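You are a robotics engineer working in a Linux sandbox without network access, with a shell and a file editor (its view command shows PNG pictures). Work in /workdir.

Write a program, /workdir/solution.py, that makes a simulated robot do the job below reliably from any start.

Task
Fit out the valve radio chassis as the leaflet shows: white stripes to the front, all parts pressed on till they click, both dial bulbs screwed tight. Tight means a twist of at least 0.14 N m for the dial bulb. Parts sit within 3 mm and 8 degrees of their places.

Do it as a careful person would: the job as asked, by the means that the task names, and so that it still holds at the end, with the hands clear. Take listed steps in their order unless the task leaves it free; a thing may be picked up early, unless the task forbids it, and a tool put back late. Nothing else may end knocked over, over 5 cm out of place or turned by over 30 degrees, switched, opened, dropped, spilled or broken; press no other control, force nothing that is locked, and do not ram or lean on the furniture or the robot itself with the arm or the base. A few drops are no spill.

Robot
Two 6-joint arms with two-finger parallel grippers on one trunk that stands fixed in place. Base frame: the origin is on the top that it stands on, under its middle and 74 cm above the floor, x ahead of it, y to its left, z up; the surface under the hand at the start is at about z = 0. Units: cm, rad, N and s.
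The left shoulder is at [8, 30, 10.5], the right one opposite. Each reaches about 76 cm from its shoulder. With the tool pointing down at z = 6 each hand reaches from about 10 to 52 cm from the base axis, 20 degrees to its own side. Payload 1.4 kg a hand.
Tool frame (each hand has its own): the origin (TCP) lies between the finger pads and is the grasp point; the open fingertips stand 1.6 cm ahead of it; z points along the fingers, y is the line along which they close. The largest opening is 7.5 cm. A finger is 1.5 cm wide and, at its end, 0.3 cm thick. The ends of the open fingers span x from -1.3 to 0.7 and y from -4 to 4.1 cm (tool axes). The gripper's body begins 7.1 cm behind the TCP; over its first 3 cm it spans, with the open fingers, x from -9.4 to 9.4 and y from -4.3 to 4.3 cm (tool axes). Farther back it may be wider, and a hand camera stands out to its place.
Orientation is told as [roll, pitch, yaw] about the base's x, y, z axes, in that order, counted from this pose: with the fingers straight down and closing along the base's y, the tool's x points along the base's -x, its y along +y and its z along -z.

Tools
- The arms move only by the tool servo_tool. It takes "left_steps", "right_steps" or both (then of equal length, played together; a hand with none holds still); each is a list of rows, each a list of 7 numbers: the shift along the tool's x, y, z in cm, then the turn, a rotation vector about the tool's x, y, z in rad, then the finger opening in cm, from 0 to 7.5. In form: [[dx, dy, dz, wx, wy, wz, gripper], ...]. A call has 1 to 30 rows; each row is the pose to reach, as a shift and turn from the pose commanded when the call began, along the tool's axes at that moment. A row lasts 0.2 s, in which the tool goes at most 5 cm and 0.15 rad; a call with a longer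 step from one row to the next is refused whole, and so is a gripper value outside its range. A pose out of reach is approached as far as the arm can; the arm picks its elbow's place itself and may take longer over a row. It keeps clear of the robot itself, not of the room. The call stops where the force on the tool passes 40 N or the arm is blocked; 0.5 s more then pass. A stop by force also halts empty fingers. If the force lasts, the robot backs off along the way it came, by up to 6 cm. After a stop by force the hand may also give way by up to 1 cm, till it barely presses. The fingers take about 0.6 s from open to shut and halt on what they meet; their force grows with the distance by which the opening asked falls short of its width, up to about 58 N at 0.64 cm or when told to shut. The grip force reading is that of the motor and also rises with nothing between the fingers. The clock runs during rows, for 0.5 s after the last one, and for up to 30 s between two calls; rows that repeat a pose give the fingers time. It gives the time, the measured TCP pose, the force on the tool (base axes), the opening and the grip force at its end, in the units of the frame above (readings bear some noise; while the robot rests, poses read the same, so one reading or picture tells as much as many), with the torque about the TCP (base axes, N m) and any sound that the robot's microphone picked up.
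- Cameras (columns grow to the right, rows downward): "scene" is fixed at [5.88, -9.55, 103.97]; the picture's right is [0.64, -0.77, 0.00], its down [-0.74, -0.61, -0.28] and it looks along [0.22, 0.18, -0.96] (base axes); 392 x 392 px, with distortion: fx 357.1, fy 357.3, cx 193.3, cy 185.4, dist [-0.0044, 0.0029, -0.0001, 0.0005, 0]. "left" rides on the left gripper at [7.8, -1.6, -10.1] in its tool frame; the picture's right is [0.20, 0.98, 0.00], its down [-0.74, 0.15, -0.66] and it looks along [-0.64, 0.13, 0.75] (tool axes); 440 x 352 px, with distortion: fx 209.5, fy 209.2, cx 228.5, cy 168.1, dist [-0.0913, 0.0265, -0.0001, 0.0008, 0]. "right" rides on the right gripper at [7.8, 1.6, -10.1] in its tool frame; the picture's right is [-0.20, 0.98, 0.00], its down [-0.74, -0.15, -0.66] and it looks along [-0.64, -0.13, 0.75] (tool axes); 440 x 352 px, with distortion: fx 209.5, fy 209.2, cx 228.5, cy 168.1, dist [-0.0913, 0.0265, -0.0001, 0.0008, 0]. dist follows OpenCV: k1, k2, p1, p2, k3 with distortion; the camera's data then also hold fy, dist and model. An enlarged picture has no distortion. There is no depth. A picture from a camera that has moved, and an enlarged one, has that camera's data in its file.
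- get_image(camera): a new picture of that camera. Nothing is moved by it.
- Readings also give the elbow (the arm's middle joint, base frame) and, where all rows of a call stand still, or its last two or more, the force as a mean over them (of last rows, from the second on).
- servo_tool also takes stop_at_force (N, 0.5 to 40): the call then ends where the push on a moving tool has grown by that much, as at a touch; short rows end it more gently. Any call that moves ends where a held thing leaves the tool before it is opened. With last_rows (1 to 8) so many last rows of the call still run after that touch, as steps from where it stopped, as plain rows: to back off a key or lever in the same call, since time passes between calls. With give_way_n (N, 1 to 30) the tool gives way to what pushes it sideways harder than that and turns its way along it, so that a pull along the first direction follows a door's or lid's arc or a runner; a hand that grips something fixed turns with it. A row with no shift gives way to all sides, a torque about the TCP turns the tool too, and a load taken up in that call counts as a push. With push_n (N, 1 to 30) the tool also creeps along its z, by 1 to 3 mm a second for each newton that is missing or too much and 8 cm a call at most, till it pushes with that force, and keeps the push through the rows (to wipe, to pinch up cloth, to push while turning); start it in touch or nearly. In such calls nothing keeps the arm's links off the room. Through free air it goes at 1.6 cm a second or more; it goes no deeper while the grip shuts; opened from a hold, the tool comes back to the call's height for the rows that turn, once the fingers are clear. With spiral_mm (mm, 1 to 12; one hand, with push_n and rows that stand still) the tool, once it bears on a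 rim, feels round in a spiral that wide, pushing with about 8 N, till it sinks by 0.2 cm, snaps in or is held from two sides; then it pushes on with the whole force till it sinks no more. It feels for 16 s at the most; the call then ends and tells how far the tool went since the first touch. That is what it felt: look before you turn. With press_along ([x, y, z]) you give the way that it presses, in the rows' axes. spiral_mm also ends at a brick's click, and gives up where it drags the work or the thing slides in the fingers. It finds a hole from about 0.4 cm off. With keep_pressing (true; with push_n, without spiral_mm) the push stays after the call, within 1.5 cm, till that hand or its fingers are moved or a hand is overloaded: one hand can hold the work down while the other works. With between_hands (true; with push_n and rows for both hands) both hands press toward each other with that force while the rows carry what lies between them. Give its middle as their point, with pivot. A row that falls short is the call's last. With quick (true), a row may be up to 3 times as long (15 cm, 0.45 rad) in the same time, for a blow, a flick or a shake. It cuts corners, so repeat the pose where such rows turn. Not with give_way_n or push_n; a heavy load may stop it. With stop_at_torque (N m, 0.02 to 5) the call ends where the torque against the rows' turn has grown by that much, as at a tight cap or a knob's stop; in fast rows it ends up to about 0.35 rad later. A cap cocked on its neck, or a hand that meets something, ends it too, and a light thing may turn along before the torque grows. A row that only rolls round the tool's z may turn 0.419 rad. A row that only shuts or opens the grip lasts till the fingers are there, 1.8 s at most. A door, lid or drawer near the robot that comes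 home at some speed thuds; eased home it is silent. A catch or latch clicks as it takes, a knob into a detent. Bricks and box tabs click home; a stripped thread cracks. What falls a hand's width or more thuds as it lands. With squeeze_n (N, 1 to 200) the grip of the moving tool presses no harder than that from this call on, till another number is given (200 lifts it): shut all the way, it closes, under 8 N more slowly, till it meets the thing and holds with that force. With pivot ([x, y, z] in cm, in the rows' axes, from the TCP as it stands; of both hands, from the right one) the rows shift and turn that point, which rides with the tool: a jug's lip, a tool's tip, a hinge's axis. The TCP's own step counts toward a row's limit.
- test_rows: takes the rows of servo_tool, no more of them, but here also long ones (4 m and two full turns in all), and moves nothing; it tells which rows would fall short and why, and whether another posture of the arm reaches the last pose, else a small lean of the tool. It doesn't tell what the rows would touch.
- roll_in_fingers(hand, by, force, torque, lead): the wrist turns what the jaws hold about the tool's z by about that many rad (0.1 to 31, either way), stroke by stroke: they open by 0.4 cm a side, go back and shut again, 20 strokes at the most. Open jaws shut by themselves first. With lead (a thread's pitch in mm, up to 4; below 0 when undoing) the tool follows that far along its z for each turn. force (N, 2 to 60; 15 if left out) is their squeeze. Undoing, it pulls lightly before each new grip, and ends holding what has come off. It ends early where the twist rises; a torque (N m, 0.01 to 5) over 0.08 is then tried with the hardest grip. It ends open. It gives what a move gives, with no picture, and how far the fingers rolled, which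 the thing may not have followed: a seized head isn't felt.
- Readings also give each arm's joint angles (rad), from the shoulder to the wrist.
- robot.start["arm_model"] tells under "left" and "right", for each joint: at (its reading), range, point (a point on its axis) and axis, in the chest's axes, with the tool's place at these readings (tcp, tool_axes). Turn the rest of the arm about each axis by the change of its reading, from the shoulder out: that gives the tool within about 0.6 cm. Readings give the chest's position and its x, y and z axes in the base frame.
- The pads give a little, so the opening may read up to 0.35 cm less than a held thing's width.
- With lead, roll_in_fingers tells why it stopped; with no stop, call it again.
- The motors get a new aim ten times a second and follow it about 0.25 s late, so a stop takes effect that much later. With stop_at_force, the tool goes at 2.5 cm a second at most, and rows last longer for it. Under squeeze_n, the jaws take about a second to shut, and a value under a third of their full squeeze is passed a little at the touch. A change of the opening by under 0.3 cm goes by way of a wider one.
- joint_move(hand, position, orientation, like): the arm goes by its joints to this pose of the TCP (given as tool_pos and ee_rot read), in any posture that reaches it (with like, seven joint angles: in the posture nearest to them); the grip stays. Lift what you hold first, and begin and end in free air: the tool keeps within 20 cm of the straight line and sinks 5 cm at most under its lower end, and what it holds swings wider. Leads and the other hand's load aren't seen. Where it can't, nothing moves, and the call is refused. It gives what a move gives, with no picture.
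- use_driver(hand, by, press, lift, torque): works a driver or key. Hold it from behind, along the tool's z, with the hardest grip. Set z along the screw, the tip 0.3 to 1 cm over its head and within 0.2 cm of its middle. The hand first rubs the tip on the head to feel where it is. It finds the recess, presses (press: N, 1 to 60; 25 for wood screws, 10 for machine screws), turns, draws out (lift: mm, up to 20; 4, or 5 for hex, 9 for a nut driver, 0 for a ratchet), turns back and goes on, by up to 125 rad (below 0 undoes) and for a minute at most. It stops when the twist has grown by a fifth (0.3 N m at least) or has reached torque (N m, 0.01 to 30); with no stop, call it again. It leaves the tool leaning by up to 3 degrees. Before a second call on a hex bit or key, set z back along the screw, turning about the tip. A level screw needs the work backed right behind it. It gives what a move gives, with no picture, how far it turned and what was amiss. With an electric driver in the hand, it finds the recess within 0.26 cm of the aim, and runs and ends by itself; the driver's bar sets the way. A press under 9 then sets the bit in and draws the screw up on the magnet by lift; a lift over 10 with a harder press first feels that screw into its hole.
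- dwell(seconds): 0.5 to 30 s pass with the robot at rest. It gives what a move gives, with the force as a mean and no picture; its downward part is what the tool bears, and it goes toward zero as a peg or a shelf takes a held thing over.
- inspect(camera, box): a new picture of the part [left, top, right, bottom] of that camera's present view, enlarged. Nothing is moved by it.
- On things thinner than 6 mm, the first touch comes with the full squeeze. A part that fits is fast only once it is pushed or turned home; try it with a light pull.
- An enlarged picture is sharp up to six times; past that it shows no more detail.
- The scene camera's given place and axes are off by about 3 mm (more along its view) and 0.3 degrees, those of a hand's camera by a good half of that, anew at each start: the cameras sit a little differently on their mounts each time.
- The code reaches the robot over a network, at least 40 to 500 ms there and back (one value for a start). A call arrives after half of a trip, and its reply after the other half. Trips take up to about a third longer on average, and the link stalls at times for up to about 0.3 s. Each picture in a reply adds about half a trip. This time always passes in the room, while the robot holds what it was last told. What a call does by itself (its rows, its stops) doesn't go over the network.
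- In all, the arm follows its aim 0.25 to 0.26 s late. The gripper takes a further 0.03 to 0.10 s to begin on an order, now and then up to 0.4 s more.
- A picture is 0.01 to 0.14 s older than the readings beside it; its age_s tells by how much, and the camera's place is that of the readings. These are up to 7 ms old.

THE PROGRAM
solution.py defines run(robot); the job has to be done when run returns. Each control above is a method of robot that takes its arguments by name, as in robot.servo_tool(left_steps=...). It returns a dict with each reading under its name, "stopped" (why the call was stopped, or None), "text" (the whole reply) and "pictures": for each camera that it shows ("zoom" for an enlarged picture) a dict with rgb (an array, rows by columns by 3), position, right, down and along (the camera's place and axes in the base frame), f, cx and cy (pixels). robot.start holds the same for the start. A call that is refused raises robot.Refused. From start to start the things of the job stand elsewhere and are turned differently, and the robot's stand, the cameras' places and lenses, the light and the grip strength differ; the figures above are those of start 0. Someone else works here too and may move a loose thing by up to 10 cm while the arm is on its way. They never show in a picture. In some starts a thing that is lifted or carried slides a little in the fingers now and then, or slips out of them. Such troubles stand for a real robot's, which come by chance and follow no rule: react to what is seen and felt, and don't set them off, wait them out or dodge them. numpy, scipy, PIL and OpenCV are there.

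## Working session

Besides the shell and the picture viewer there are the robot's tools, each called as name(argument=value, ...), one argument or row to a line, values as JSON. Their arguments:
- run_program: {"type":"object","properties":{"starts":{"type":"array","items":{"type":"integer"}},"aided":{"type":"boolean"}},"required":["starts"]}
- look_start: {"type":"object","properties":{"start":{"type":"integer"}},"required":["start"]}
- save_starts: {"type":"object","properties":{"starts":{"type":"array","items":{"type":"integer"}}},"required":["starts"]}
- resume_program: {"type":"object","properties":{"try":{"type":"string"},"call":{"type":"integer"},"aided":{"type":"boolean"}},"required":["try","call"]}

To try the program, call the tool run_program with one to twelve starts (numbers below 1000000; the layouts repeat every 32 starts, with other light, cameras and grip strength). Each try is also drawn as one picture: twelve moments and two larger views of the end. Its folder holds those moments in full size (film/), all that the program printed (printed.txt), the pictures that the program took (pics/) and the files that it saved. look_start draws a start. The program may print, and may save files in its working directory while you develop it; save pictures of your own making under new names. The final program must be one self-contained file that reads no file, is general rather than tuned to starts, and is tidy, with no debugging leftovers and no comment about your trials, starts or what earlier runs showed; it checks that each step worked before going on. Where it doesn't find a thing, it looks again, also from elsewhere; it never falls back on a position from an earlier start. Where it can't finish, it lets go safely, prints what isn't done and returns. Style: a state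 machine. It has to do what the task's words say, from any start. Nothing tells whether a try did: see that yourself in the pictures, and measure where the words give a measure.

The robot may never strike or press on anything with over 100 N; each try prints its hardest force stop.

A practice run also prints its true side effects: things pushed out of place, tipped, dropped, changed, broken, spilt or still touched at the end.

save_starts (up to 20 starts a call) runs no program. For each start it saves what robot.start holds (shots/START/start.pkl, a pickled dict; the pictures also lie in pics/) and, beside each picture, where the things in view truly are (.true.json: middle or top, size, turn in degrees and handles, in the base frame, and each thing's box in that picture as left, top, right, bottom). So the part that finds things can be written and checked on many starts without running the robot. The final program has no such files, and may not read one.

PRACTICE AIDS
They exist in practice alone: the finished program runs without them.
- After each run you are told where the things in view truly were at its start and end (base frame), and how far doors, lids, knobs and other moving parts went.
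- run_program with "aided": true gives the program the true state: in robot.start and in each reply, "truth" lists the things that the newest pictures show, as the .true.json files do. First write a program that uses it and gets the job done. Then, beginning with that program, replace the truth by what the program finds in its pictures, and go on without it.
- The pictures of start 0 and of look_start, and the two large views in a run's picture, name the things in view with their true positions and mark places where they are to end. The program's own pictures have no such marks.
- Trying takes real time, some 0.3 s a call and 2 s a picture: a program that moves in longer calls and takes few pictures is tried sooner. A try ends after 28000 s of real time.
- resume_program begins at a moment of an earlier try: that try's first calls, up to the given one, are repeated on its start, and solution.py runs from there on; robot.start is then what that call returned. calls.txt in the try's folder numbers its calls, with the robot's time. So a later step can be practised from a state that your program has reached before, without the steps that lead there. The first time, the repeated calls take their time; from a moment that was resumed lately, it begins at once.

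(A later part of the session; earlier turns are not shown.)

```bash
cd /workdir && cat src/g_plan.py src/c_models.py
```

```text
# ---------------------------------------------------------------- how to take a part to its seat
LEANS = np.radians([0, 10, 20, 30, 40, 44, 48, 55, 70, 90, 110, 130])
FINGER_PLAY, STOP_COST = 0.9, 1.5
SLACK = np.r_[np.full(TIP_BALLS, 0.12), np.full(2 * len(FINGER_BALLS) - TIP_BALLS, 0.25), np.full(len(BODY_BALLS) + 9, 0.6)]


class Grips:
    """Tool poses on a kind of part. The exact ones come first; the rough ones only serve to fetch it from where it lies."""

    def __init__(self, kind):
        ways = [(lean, height, back) for lean in np.r_[LEANS, -LEANS[1:]] for height in kind.heights for back in kind.backs]
        count, period = len(kind.widths), len(kind.widths) // kind.turns
        way, azimuth = np.divmod(np.arange(len(ways) * count), count)
        lean, height, back = np.array(ways)[way].T
        exact = pose(rot_z(azimuth * 2 * np.pi / count) @ rot_y(-lean) @ TOOL_DOWN, np.outer(height, EZ)) @ pose(p=np.outer(-back, EZ))
        rough, widths, openings, costs = self.rough(kind)
        self.exact = np.arange(len(exact))
        self.tools = np.concatenate([exact, rough])
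        self.pinches = np.r_[np.outer(height, EZ), rough[:, :3, 3]]
        self.widths = np.r_[kind.widths[azimuth], widths]
        self.openings = np.r_[kind.widths[azimuth] + FINGER_PLAY, openings]
        self.costs = np.r_[0.3 * (back - kind.backs[0]), costs]
        # Grips that the part's symmetry makes alike share a key.
        self.keys = np.r_[way * period + azimuth % period, len(ways) * period + np.arange(len(rough))]

    @staticmethod
    def rough(kind, count=9000):
        rng = np.random.default_rng(0)
        centres, across, widths = (np.array(column)[np.arange(count) % len(column)] for column in zip(*kind.pinches))
        across = across * rng.choice([-1, 1], (count, 1))
        tilt, skew, cant, side = (rng.uniform(-1, 1, (4, count)) * [[1.0], [0.45], [0.15 if kind.turns == 2 else 0.4], [0.3]])
        back, play = rng.uniform(0.3, 1.35, count), rng.uniform(0.5, 2.0, count)
        upright = np.stack([np.cross(across, EX), across, np.tile(EX, (count, 1))], -1)
        R = upright @ rot(np.outer(cant, EX)) @ rot_z(skew) @ rot_y(tilt)
        tools = pose(R, centres) @ pose(p=np.c_[np.zeros(count), side, -back])
        own = Room(placed(kind.bulk, pose(p=20 * EZ)))
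        gaps = own.clearance(moved_balls(shifted(tools, 20 * EZ), fingers_at(widths + play))).min(-1)
        costs = 0.6 + 1.5 * np.abs(skew) + 0.4 * back + np.exp(-np.maximum(gaps, 0) / 0.2)
        return (column[gaps > 0.12] for column in (tools, widths, widths + play, costs))


grips_on = lru_cache(None)(Grips)


class Holds:
    """All the ways in which the hands can hold a part at some places with some of its grips, each with its cost."""

    def __init__(self, kind, places, among, rise, rooms):
        grips = grips_on(kind)
        ups = places[:, 2, :3].astype(np.float32)
        sideways, upward = (ups @ grips.tools[among, :3, axis].T.astype(np.float32) for axis in (1, 2))
        level = (np.abs(sideways) < 0.2) | (among >= len(grips.exact))
        pairs = np.argwhere(level & (upward < (-0.05 if len(places) == 1 else -0.55)))
        found = [np.zeros((0, 4))]
        for number, (arm, room) in enumerate(rooms.items()):
            for chunk in np.array_split(pairs, 1 + len(pairs) // 3000):
                place, grip = chunk[:, 0], among[chunk[:, 1]]
                tools = places[place] @ grips.tools[grip]
                near = inverse(arm.side, tools)[1] > -0.2
                place, grip, tools = place[near], grip[near], tools[near]
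                q, margin = arm.solve(tools)
                margin = np.minimum(margin, arm.solve(shifted(tools, rise * EZ))[1])
                place, grip, tools, q, margin = (column[margin > 0.025] for column in (place, grip, tools, q, margin))
                gap = (arm.clearance(room, q, grips.openings[grip], T=tools) - SLACK).min(-1)
                cost = (grips.costs[grip] + 0.9 * np.arccos(np.minimum(-tools[:, 2, 2], 1)) + 2 * np.abs(tools[:, 2, 1])
                        + 0.3 * np.abs(q[:, 4]) + 0.08 * np.abs(q[:, 5]) + np.exp(-margin / 0.08) + np.exp(-np.maximum(gap, -1) / 0.25))
                found.append(np.c_[place, grip, np.full(len(q), number), cost][gap > -0.25])
        found = np.vstack(found)
        self.place, self.grip, self.arm = found[:, :3].T.astype(int)
        self.places, self.cost = places, found[:, 3]
        self.key, self.key_count = 2 * grips.keys[self.grip] + self.arm, 2 * grips.keys.max() + 2

    def least_by_key(self, costs):
        least = np.full(self.key_count, np.inf)
        np.minimum.at(least, self.key, costs)
        return least

    def least_by_place(self, costs):
        least = np.full(len(self.places), np.inf)
        np.minimum.at(least, self.place, costs)
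        return least


def free_spots(part, bench, count=14):
    """Open places on the mat, handy for both arms if may be."""
    cells = bench.cells(2.5)
    cells = cells[(bench.level(cells) == 0) & (cells[:, 0] > -3)] * (1, 1, 0)
    size = max(part.kind.radius, (part.kind.top + part.kind.tail) / 2) + 1.5
    around = cells[:, None] + np.vstack([share * size * circle(12) for share in (0, 0.5, 1)]) + 1.2 * EZ
    cells = cells[Room(bench.bulk(part)).clearance(np.dstack([around, np.zeros(around.shape[:2])])).min(1) > 0.9]
    reach = np.array([np.linalg.norm(cells - base, axis=1) for base in ARM_BASE.values()])
    costs, spots = np.abs(reach - 34).min(0) + 0.3 * np.clip(reach.max(0) - 45, 0, 15), []
    while len(spots) < count and np.isfinite(costs.min(initial=np.inf)):
        spots.append(cells[np.argmin(costs)])
        costs[np.linalg.norm(cells - spots[-1], axis=1) < 5.5] = np.inf
    return np.array(spots).reshape(-1, 3)


def resting_places(part, bench):
    """Poses in which the part can be put down, and for each the plank in whose holes it then sits, if any."""
    kind, spots = part.kind, free_spots(part, bench)[:, None]
    turns = pose(rot_z(np.arange(6) * np.pi / 3))[:6 if kind.turns == 1 else 1]
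    places = list(shifted(kind.rests(True) @ turns, spots).reshape(-1, 4, 4)) if kind.stands else []
    if not part.upright():
        places += list(shifted(kind.rests(False), spots).reshape(-1, 4, 4))
    planks, room = [None] * len(places), Room(bench.bulk(part))
    for plank in (thing for thing in bench.furniture if thing.kind is kind.holes[0]):
        for T in plank.T @ pose(p=[(x, y, BOARD_TOP) for x, y in kind.holes[1]]):
            if room.clearance(moved_balls(shifted(T, 0.4 * EZ), np.c_[kind.radius * circle(8) + EZ, np.zeros(8)])).min() > 0.3:
                places, planks = places + list(T @ turns), planks + [plank] * len(turns)
    return np.array(places).reshape(-1, 4, 4), planks


class Plan:
    """Ways to take a part to its seat, at once or by putting it down between grips; with no seat, out of the way."""

    def __init__(self, part, seat, bench, rooms):
        self.part, self.seat, self.bench, self.rooms, self.arms = part, seat, bench, rooms, list(rooms)
        kind = part.kind
        self.grips = grips_on(kind)
        among = self.grips.exact if part.upright() else np.arange(len(self.grips.tools))
        self.starts = Holds(kind, part.T[None], among, kind.tail + 0.4, rooms)
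        self.seats = Holds(kind, np.reshape([] if seat is None else seat, (-1, 4, 4)), self.grips.exact, kind.rise + 0.4, rooms)
        self.stops, self.planks, self.stop_costs = None, [], None
        self.direct = bool(kind.stripe is None or part.stripe_seen)
        self.finishing = self.seats.least_by_key(self.seats.cost)
        self.costs = self.starts.cost + (self.finishing[self.starts.key] if self.direct else np.inf)
        if len(self.costs) and self.costs.min() > 3.5:
            self.costs = np.minimum(self.costs, self.starts.cost + self.weigh_stops()[self.starts.key])
        self.cost = self.costs.min(initial=np.inf)

    def weigh_stops(self):
        """For each way of holding: the least cost of going on by way of a stop."""
        kind, (places, self.planks) = self.part.kind, resting_places(self.part, self.bench)
        among = np.union1d(self.grips.exact, self.starts.grip[np.argsort(self.starts.cost)[:30]])
        stops = self.stops = Holds(kind, places, among, kind.tail + 0.4, self.rooms)
        direct = (places[stops.place, 2, 2] > 0.7) | (kind.stripe is None)
        stopping = np.full(stops.key_count, np.inf)
        for _ in range(3):
            onward = np.minimum(np.where(direct, self.finishing[stops.key], np.inf), stopping[stops.key])
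            value = stops.least_by_place(stops.cost + onward) if self.seat is not None else self.nuisance(places)
            self.stop_costs = stops.cost + STOP_COST + value[stops.place]
            stopping = stops.least_by_key(self.stop_costs)
        return stopping

    def nuisance(self, places):
        """How much the part would still be in the way at these places."""
        return 20 * np.exp(-np.linalg.norm(places[:, :2, 3] - self.part.T[:2, 3], axis=1) / 4) + 2 * (places[:, 2, 2] < 0.7)

    def picks(self):
        """The best ways to take hold of the part: arm and number of the grip."""
        order = np.argsort(self.costs)[:40]
        return [(self.arms[self.starts.arm[k]], self.starts.grip[k]) for k in order if np.isfinite(self.costs[k])]

    def goals(self, arm, grip):
        """The best poses to take the part to in this grip; each with whether it is the seat, and with its plank."""
        key, offers = 2 * self.grips.keys[grip] + self.arms.index(arm), []
        for holds in [self.seats] * self.direct + [self.stops] * (self.stops is not None):
            seated = holds is self.seats
            costs = holds.cost if seated else self.stop_costs
            for k in np.flatnonzero((holds.key == key) & np.isfinite(costs)):
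                T = holds.places[holds.place[k]] @ self.grips.tools[holds.grip[k]] @ inv(self.grips.tools[grip])
                offers.append((costs[k], T, seated, None if seated else self.planks[holds.place[k]]))
        return [offer[1:] for offer in sorted(offers, key=lambda offer: offer[0])[:12]]


# ---------------------------------------------------------------- the kit
PLATE, BAKELITE, CHARCOAL, WHITE, BLACK = (135, 138, 130), (70, 45, 36), (48, 46, 42), (230, 225, 215), (14, 12, 10)
FORMER, METAL, BRASS, VALVE_BASE = (150, 95, 50), (185, 185, 178), (190, 150, 50), (40, 37, 35)
ORANGE, PAPER, RUST = (232, 122, 55), (232, 220, 198), (125, 68, 35)
PINS = ((0.98, 0), (0, 0.8), (0, -0.8), (-0.65, 0))
BOARD_TOP, DECK, SOCKET_TOP, HOLDER_TOP = 2.0, 4.22, 5.92, 5.82
BACK_ROW, MIDDLE_ROW, FRONT_ROW = 7.2, 0.4, -7.3


def block_at(low, high):
    """A box as the arm's planning knows it: pose, half sizes and whether it is round."""
    low, high = np.array(low, float), np.array(high, float)
    return pose(p=(low + high) / 2), (high - low) / 2, False


def post_at(x, y, radius, bottom, top):
    return pose(p=(x, y, (bottom + top) / 2)), np.array([radius, radius, (top - bottom) / 2]), True


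def placed(bulk, T):
    return [(T @ P, half, is_round) for P, half, is_round in bulk]


def chassis_model():
    s, bulk = Shape(), [block_at((-10.5, -16.5, 0), (10.5, 16.5, DECK)), block_at((4.9, -16.0, 0), (10.0, -10.0, 8.85))]
    s.box((-10.37, -16.4, 0), (10.37, 16.4, DECK), None, 0.25, foot=False)
    s.box((5.04, -15.83, DECK), (9.76, -10.15, 8.77), CHARCOAL, 0.5, foot=False)
    labels = [(4.35, 13.5, (200, 200, 195)), (4.35, 7.2, (62, 85, 135)), (4.35, 1.0, (62, 85, 135)), (4.35, -5.6, (70, 70, 66)),
              (-2.45, 14.0, (70, 130, 80)), (-2.45, 8.4, (180, 70, 62)), (-2.45, 2.8, (200, 160, 55)),
              (-2.45, -2.8, (180, 70, 62)), (-2.45, -8.4, (115, 75, 135)), (-2.45, -14.0, (175, 135, 70)),
              (-9.25, 14.0, (205, 115, 70)), (-9.25, -14.0, (220, 205, 160))]
    for x, y, colour in labels:
        s.label(x, y, DECK, 0.9, 1.4, colour, PLATE, 1.5)
    sockets = [(BACK_ROW, 13.5, False), (BACK_ROW, -5.6, False)] + [(MIDDLE_ROW, 14 - 5.6 * k, k % 2 == 0) for k in range(6)]
    for x, y, ringed in sockets:
        r, z = 1.74 if ringed else 1.89, SOCKET_TOP
        if ringed:
            s.lathe(x, y, [(1.95, DECK, None, None), (1.95, 5.07, None, None)], 0.5)
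        s.lathe(x, y, [(r, 5.07 if ringed else DECK, BAKELITE, False), (r, z, BAKELITE, False)])
        for dx, dy in PINS:
            s.disc(x + dx, y + dy, z, 0.29, BLACK, BAKELITE, 0.5)
        s.patch([(x - r, y - 0.17, z), (x - 1.09, y - 0.17, z), (x - 1.09, y + 0.17, z), (x - r, y + 0.17, z)],
                WHITE, BAKELITE, sides=(0, 1, 2))
        bulk.append(post_at(x, y, 1.9, DECK, z))
    for y in (7.2, 1.0):
        s.lathe(BACK_ROW, y, [(1.69, DECK, CHARCOAL, False), (1.69, SOCKET_TOP, CHARCOAL, False)])
        s.disc(BACK_ROW, y, SOCKET_TOP, 0.55, BLACK, CHARCOAL, 0.5)
        bulk.append(post_at(BACK_ROW, y, 1.7, DECK, SOCKET_TOP))
    for side in (1, -1):
        low, high = (FRONT_ROW - 1.0, 14 * side - 1.8, DECK), (FRONT_ROW + 1.0, 14 * side + 1.8, SOCKET_TOP)
        s.box(low, high, CHARCOAL)
        for dy in (0.95, -0.95):
            s.disc(FRONT_ROW, 14 * side + dy, SOCKET_TOP, 0.32, BLACK, CHARCOAL, 0.5)
        s.lathe(FRONT_ROW, 9.6 * side, [(0.81, DECK, None, None), (0.81, HOLDER_TOP, None, True)])
        s.disc(FRONT_ROW, 9.6 * side, HOLDER_TOP, 0.54, None, None)
        bulk += [block_at(low, high), post_at(FRONT_ROW, 9.6 * side, 0.8, DECK, HOLDER_TOP)]
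    for y in (4.9, 0, -4.9):
        s.lathe(FRONT_ROW, y, [(0.28, 4.7, BRASS, None), (0.28, 5.6, BRASS, False)], sides=16)
        bulk += [post_at(FRONT_ROW, y, 0.3, DECK, 5.7), post_at(FRONT_ROW, y, 0.7, DECK, 4.6)]
    return s.done(), bulk


CHASSIS, CHASSIS_BULK = chassis_model()


class Furniture:
    """Something that stands by the chassis, about at `usual`. `top` is the half size and height of a flat top."""

    def __init__(self, name, shape, bulk, usual, top=None):
        self.name, self.shape, self.bulk, self.usual, self.top = name, shape.done(), bulk, pose(p=usual), top


def add_ground(s, length, width, z, colour):
    """Spots just inside the edge of an oblong top, and on the mat just outside it."""
    edge = circle(32) / np.abs(circle(32)).max(1, keepdims=True)
    s.tint(edge * (length - 0.6, width - 0.6, 0) + z * EZ, EZ, colour)
    s.tint(edge * (length + 1.0, width + 1.0, 0), EZ, MAT)


def plank(name, usual, holes):
    s = Shape()
    s.box((-15.88, -6.62, 0), (15.88, 6.62, BOARD_TOP - 0.04), WOOD)
    for radius, places in holes.items():
        for x, y in places:
            s.disc(x, y, BOARD_TOP, radius, CHARCOAL, WOOD)
    add_ground(s, 15.9, 6.7, BOARD_TOP, WOOD)
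    return Furniture(name, s, [block_at((-16, -6.7, 0), (16, 6.7, BOARD_TOP))], usual, (16, 6.7, BOARD_TOP))


def tray(usual):
    s, a, b, z = Shape(), 8.0, 6.5, 2.5
    s.patch([(a, 0.8 - b, z), (a, b - 0.8, z), (a - 0.8, b, z), (0.8 - a, b, z), (-a, b - 0.8, z), (-a, 0.8 - b, z),
             (0.8 - a, -b, z), (a - 0.8, -b, z)], ORANGE, MAT)
    s.bodies.append(box_planes((-a, -b, 0), (a, b, z)))
    add_ground(s, a, b, z, ORANGE)
    walls = [block_at((-a, y - 0.3, 0), (a, y + 0.3, z)) for y in (0.3 - b, b - 0.3)]
    return Furniture("tray", s, walls + [block_at((x - 0.3, -b, 0), (x + 0.3, b, z)) for x in (0.3 - a, a - 0.3)], usual)


def speaker_basket(usual):
    s = Shape()
    s.lathe(0, 0, [(4.6, 0, RUST, False), (4.6, 0.25, RUST, False), (2.13, 2.6, RUST, None), (2.13, 4.13, RUST, True)])
    s.lid(1.5, 4.13, RUST)
    s.tint(4.2 * circle(12) + 0.5 * EZ, EZ, RUST)
    s.tint(5.3 * circle(12), EZ, MAT)
    return Furniture("speaker basket", s, [post_at(0, 0, r, 0, z) for r, z in ((4.6, 1.0), (3.7, 2.0), (2.6, 4.2))], usual)


def leaflet(usual):
    s, lean = Shape(), pose(rot_y(0.525))
    s.patch(apply(lean, [(0, 21.1, 0.5), (0, -21.1, 0.5), (0, -21.1, 30.6), (0, 21.1, 30.6)]), PAPER, None)
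    s.bodies += [box_planes((0.05, -21.1, 0), (0.5, 21.1, 30.6)) @ inv(lean), box_planes((1.0, -21.1, 0), (15, 21.1, 0.5))]
    rim = [(0, y, 1.0) for y in range(-20, 21, 4)] + [(0, y, z) for y in (-20.6, 20.6) for z in range(2, 20, 3)]
    s.tint(apply(lean, rim), -lean[:3, 0], PAPER)
    s.tint([(-0.6, y, 0) for y in range(-20, 21, 4)] + [(x, y, 0) for y in (-22, 22) for x in range(0, 12, 2)], EZ, MAT)
    return Furniture("leaflet", s, placed([block_at((-0.05, -21.2, 0), (13, 21.2, 30.8))], lean), usual)


COIL_HOLES, BLOCK_HOLES, BULB_HOLES = [(12.8, 3.5), (12.8, -3.5), (6.4, 3.5)], [(0, 3.5), (0, -3.5)], [(-6.4, 3.5), (-6.4, -3.5)]
VALVE_HOLES, CAPACITOR_HOLES = [(6.4, 3.5)] + BLOCK_HOLES + BULB_HOLES, [(12.8, -3.5), (6.4, -3.5)]
BOARD = plank("board", (5.0, -25.6, 0), {1.15: COIL_HOLES, 0.55: BULB_HOLES, 0.27: [(x, y + d) for x, y in BLOCK_HOLES for d in (0.95, -0.95)]})
RACK = plank("rack", (4.0, 26.0, 0), {1.15: VALVE_HOLES, 0.5: CAPACITOR_HOLES})
FURNITURE = [leaflet((23.5, 0, 0)), leaflet((23.9, -61.0, 0)), BOARD, RACK, tray((-1.5, -42.5, 0)), speaker_basket((14.6, -42.6, 0))]
SLOTS = np.array([(6.4 * k, y, BOARD_TOP) for k in range(-2, 3) for y in (3.5, -3.5)])


# ---------------------------------------------------------------- the parts
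# A part's origin is the middle of its body's underside; z runs up its axis and -x through its stripe.
AZIMUTHS = 24
LYING = rot_y(np.pi / 2)


class Kind:
    """A kind of part: how it looks, how it may lie, and where it may be held.

    Going to its seat, it is among other things from `rise` above it, and has to be well aligned from `entry` above it.
    """

    def __init__(self, name, shape, colour, middle, profile, tail, heights, backs, turns=AZIMUTHS, stripe=None):
        self.name, self.shape, self.colour, self.middle = name, shape.done(), colour, np.array([0, 0, middle])
        self.radius, self.top, self.tail = max(r for r, _ in profile), profile[-1][1], tail
        self.heights, self.backs, self.turns = heights, backs, turns
        self.entry = self.rise = tail
        self.stripe = None if stripe is None else np.array(stripe, float)
        self.bulk = [post_at(0, 0, r, low, high) for (r, high), low in zip(profile, [-tail] + [z for _, z in profile])]
        levels = np.linspace(self.radius - tail, self.top - self.radius, 4)
        self.balls = np.array([(0, 0, z, self.radius) for z in levels])
        self.widths = np.full(AZIMUTHS, 2 * self.radius)
        self.lying = pose(LYING, self.radius * EZ)
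        self.stands, self.holes = True, (None, [])
        self.pinches = [((0, 0, z), EY, 2 * self.radius) for z in np.linspace(0.2, 0.8, 5) * self.top]

    def rests(self, upright):
        """How it stands or lies on a level, turned every way that looks different, its middle over the origin."""
        turns = pose(rot_z(np.arange(AZIMUTHS) * 2 * np.pi / AZIMUTHS))
        poses = pose(p=[self.tail * EZ]) if upright else turns @ self.lying
        return shifted(poses, -apply(poses, self.middle)[:, 0] * (1, 1, 0))


def add_pins(s, places, radius, length):
    for x, y in places:
        s.lathe(x, y, [(radius - 0.08, -length, None, False), (radius, 0.15 - length, None, None), (radius, 0, None, None)], sides=16)


def valve(name, colour, glass, height):
    s = Shape()
    s.lathe(0, 0, [(1.525, 0, VALVE_BASE, False), (1.525, 2.15, VALVE_BASE, True)])
    s.lathe(0, 0, [(r, z, colour, False if k else None) for k, (r, z) in enumerate(glass)])
    s.patch([(-1.55, 0.18, 0.07), (-1.55, -0.18, 0.07), (-1.55, -0.18, 2.05), (-1.55, 0.18, 2.05)], WHITE, VALVE_BASE, 2.0)
    add_pins(s, PINS, 0.16, 1.5)
    radii, levels = np.array(glass).T
    s.band(1.525, [1.0], VALVE_BASE)
    for z in (4.0, 6.0, 7.5):
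        s.band(np.interp(z, levels, radii), [z], colour or (115, 112, 98))
    s.lid(0.7, levels[-1] - 0.2, colour or (115, 112, 98))
    profile = [(1.1, 0), (1.6, 3.0), (radii.max(), levels[-1] - 1.0), (1.35, levels[-1])]
    stripe = [(-1.55, 0, z, -1, 0, 0) for z in (0.45, 1.05, 1.65)]
    kind = Kind(name, s, colour or VALVE_BASE, 6.0 if colour else 1.0, profile, 1.5, [height], [0, 0.5], 1, stripe)
    kind.stands, kind.holes = False, (RACK, VALVE_HOLES)
    return kind


def coil(name, colour):
    s = Shape()
    s.lathe(0, 0, [(1.48, 0, FORMER, True), (1.48, 1.45, colour, None), (1.55, 1.5, colour, True), (1.55, 3.95, colour, True),
                   (1.48, 4.0, FORMER, None), (1.48, 4.5, FORMER, False), (1.38, 4.58, FORMER, False)])
    s.disc(0, 0, 4.6, 1.33, colour, FORMER)
    s.patch([(-1.42, -0.165, 4.62), (-0.47, -0.165, 4.62), (-0.47, 0.165, 4.62), (-1.42, 0.165, 4.62)], WHITE, colour, 2.0, (0, 1, 2))
    s.patch([(-1.5, 0.165, 0.07), (-1.5, -0.165, 0.07), (-1.5, -0.165, 1.4), (-1.5, 0.165, 1.4)], WHITE, FORMER, 1.0, (1, 3))
    add_pins(s, PINS, 0.16, 1.5)
    s.band(1.55, [2.0, 3.4], colour)
    s.band(1.48, [0.6], FORMER)
    s.lid(0.8, 4.6, colour)
    return Kind(name, s, colour, 3.0, [(1.1, 0), (1.55, 4.6)], 1.5, [3.2], [0, 0.5], 1, [(x, 0, 4.62, 0, 0, 1) for x in (-0.8, -1.0, -1.2)])


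def capacitor(name, colour):
    s = Shape()
    s.lathe(0, 0, [(1.39, 0, None, True), (1.39, 0.47, None, None), (1.5, 0.52, METAL, True), (1.5, 1.4, colour, True),
                   (1.5, 6.0, METAL, True), (1.5, 6.65, None, False), (1.35, 6.8, None, True)])
    add_pins(s, [(0, 0)], 0.4, 1.5)
    s.band(1.5, [1.9, 3.7, 5.5], colour)
    s.band(1.5, [0.9], METAL)
    s.band(0.4, [-0.8], METAL)
    kind = Kind(name, s, colour, 3.7, [(0.4, 0), (1.5, 6.8)], 1.5, [4.2, 5.4], [0, 0.5])
    kind.stands, kind.holes = False, (RACK, CAPACITOR_HOLES)
    return kind


def can(name):
    s = Shape()
    s.lathe(0, 0, [(2.2, 0, None, False), (2.2, 7.0, None, True), (2.02, 7.2, None, True)])
    s.lid(0.7, 7.2, WHITE)
    s.lid(1.8, 7.2, WHITE)
    s.band(2.2, [5.5], (150, 145, 130))
    kind = Kind(name, s, WHITE, 7.2, [(2.2, 7.2)], 0, [6.3], [0, 0.5])
    kind.entry, kind.rise = 0.9, 6.3
    return kind


def knob(name, colour, radius):
    s = Shape()
    s.lathe(0, 0, [(radius, 0, colour, False), (radius, 1.8, colour, False), (radius - 0.1, 1.9, colour, True)])
    s.band(radius, [0.9], colour)
    s.lid(0.7 * radius, 1.9, colour)
    kind = Kind(name, s, colour, 1.2, [(radius, 1.9)], 0, [1.0], [0.9, 1.15])
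    kind.entry = kind.rise = 0.7
    kind.balls = np.c_[(radius - 0.8) * circle(6) + 0.95 * EZ, np.full(6, 0.95)]
    return kind


def bulb(name, colour):
    s = Shape()
    s.lathe(0, 0, [(0.46, -0.9, None, False), (0.46, 0, None, None)], sides=16)
    s.lathe(0, 0, [(0.45, 0, None, False), (0.75, 0.45, None, False), (0.75, 1.6, None, False), (0.55, 2.08, None, False),
                   (0.2, 2.3, None, False)])
    s.band(0.75, [1.2], colour)
    s.lid(0.4, 2.15, colour)
    s.band(0.46, [-0.5], BRASS)
    kind = Kind(name, s, colour, 1.2, [(0.46, 0), (0.75, 2.3)], 0.9, [1.3], [0.8, 1.0, 1.2])
    kind.stands, kind.holes, kind.entry = False, (BOARD, BULB_HOLES), 0.72
    return kind


def block(name, colour):
    s = Shape()
    s.box((-0.67, -1.56, 0), (0.67, 1.56, 1.9), colour)
    add_pins(s, [(0, 0.95), (0, -0.95)], 0.18, 1.45)
    s.tint([(0, y, z) for y in (0.95, -0.95) for z in (-0.6, -1.1)], EX, METAL)
    s.tint([(0, y, z) for y in (0.95, -0.95) for z in (-0.6, -1.1)], -EX, METAL)
    for side in (1, -1):
        s.tint([(0.7 * side, y, z) for y in (-1.1, 0, 1.1) for z in (0.45, 1.45)], side * EX, colour)
        s.tint([(0, 1.6 * side, z) for z in (0.5, 1.4)], side * EY, colour)
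        s.tint([(0, y, 0.95 + 0.95 * side) for y in (-0.4, 0.4)], side * EZ, colour)
    kind = Kind(name, s, colour, 0.95, [(1.8, 1.9)], 1.4, [0.8, 1.0], [0.95, 1.15, 1.35, 1.55], 2)
    kind.bulk = [block_at((-0.8, -1.6, 0), (0.8, 1.6, 1.9)), block_at((-0.2, -1.16, -1.4), (0.2, 1.16, 0))]
    kind.balls = np.array([(0, y, z, r) for y in (-0.96, 0.96) for z, r in ((0.95, 1.05), (-1.1, 0.3))])
    kind.widths, kind.lying, kind.stands = np.array([3.2, 1.6, 3.2, 1.6]), pose(LYING, 0.72 * EZ), False
    kind.pinches = [((0, 0, z), EY, 3.2) for z in (0.25, 0.7, 1.2, 1.65)] + [((0, y, 0.23), EZ, 3.35) for y in (0.95, -0.95)]
    kind.holes = BOARD, BLOCK_HOLES
    return kind


STRAIGHT_GLASS = ((1.44, 2.15), (1.70, 3.2), (1.70, 7.55), (1.14, 8.62), (0.37, 9.0))
RED_VALVE = valve("red valve", (165, 45, 38), STRAIGHT_GLASS, 6.8)
GOLD_VALVE = valve("gold valve", (175, 130, 55), STRAIGHT_GLASS, 6.8)
BLACK_VALVE = valve("black valve", (52, 49, 46), ((1.41, 2.15), (1.45, 3.2), (2.1, 6.65), (2.06, 7.7), (1.43, 8.97), (0.43, 9.4)), 7.4)
CLEAR_VALVE = valve("clear valve", None, ((1.4, 2.15), (1.5, 3.25), (2.05, 6.0), (1.95, 6.8), (1.36, 8.26), (1.34, 9.15), (0.5, 9.9)), 6.6)
GREEN_COIL, YELLOW_COIL = coil("green coil", (65, 140, 65)), coil("yellow coil", (225, 180, 45))
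PURPLE_COIL, CAPACITOR = coil("purple coil", (125, 68, 145)), capacitor("capacitor", (65, 95, 160))
BROWN_KNOB, BLACK_KNOB = knob("brown knob", (72, 46, 36), 1.28), knob("black knob", (50, 48, 45), 1.88)
ORANGE_BLOCK, CREAM_BLOCK = block("orange block", ORANGE), block("cream block", (240, 230, 190))
CAN, BULB = can("screening can"), bulb("dial bulb", (218, 202, 160))

# The leaflet's steps: each part's kind and where its origin goes on the chassis. Low parts come before tall neighbours.
STEPS = [[(BULB, (FRONT_ROW, 9.6, 6.0)), (BULB, (FRONT_ROW, -9.6, 6.0)),
          (BROWN_KNOB, (FRONT_ROW, 4.9, 5.15)), (BROWN_KNOB, (FRONT_ROW, -4.9, 5.15)), (BLACK_KNOB, (FRONT_ROW, 0, 5.15)),
          (ORANGE_BLOCK, (FRONT_ROW, 14.0, SOCKET_TOP)), (CREAM_BLOCK, (FRONT_ROW, -14.0, SOCKET_TOP))],
         [(CAPACITOR, (BACK_ROW, 1.0, SOCKET_TOP)), (CAPACITOR, (BACK_ROW, 7.2, SOCKET_TOP)),
          (PURPLE_COIL, (MIDDLE_ROW, -8.4, SOCKET_TOP)), (YELLOW_COIL, (MIDDLE_ROW, 2.8, SOCKET_TOP)),
          (GREEN_COIL, (MIDDLE_ROW, 14.0, SOCKET_TOP)),
          (BLACK_VALVE, (BACK_ROW, -5.6, SOCKET_TOP)), (CLEAR_VALVE, (BACK_ROW, 13.5, SOCKET_TOP))],
         [(CAN, (MIDDLE_ROW, -8.4, DECK)), (CAN, (MIDDLE_ROW, 2.8, DECK)), (CAN, (MIDDLE_ROW, 14.0, DECK)),
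          (GOLD_VALVE, (MIDDLE_ROW, -14.0, SOCKET_TOP)), (RED_VALVE, (MIDDLE_ROW, -2.8, SOCKET_TOP)),
          (RED_VALVE, (MIDDLE_ROW, 8.4, SOCKET_TOP))]]
KIT = [kind for step in STEPS for kind, _ in step]
# How a kit is laid out: whose slots may hold a kind, and on which levels it may stand (True) or lie (False).
LIES = [(0.0, False), (BOARD_TOP, False)]
USUAL = {**dict.fromkeys((RED_VALVE, GOLD_VALVE, BLACK_VALVE, CAN, CLEAR_VALVE), (RACK, [])), BULB: (BOARD, []), CAPACITOR: (None, LIES),
         **dict.fromkeys((PURPLE_COIL, YELLOW_COIL, GREEN_COIL), (BOARD, LIES + [(0.0, True), (BOARD_TOP, True)])),
         **dict.fromkeys((BLACK_KNOB, BROWN_KNOB), (None, [(BOARD_TOP, True)])), ORANGE_BLOCK: (None, LIES), CREAM_BLOCK: (None, LIES)}
ALIKE = [(RED_VALVE, GOLD_VALVE), (BLACK_VALVE, CAN, CLEAR_VALVE), (BULB,), (CAPACITOR, PURPLE_COIL, YELLOW_COIL, GREEN_COIL),
         (BLACK_KNOB, BROWN_KNOB), (ORANGE_BLOCK, CREAM_BLOCK)]
```

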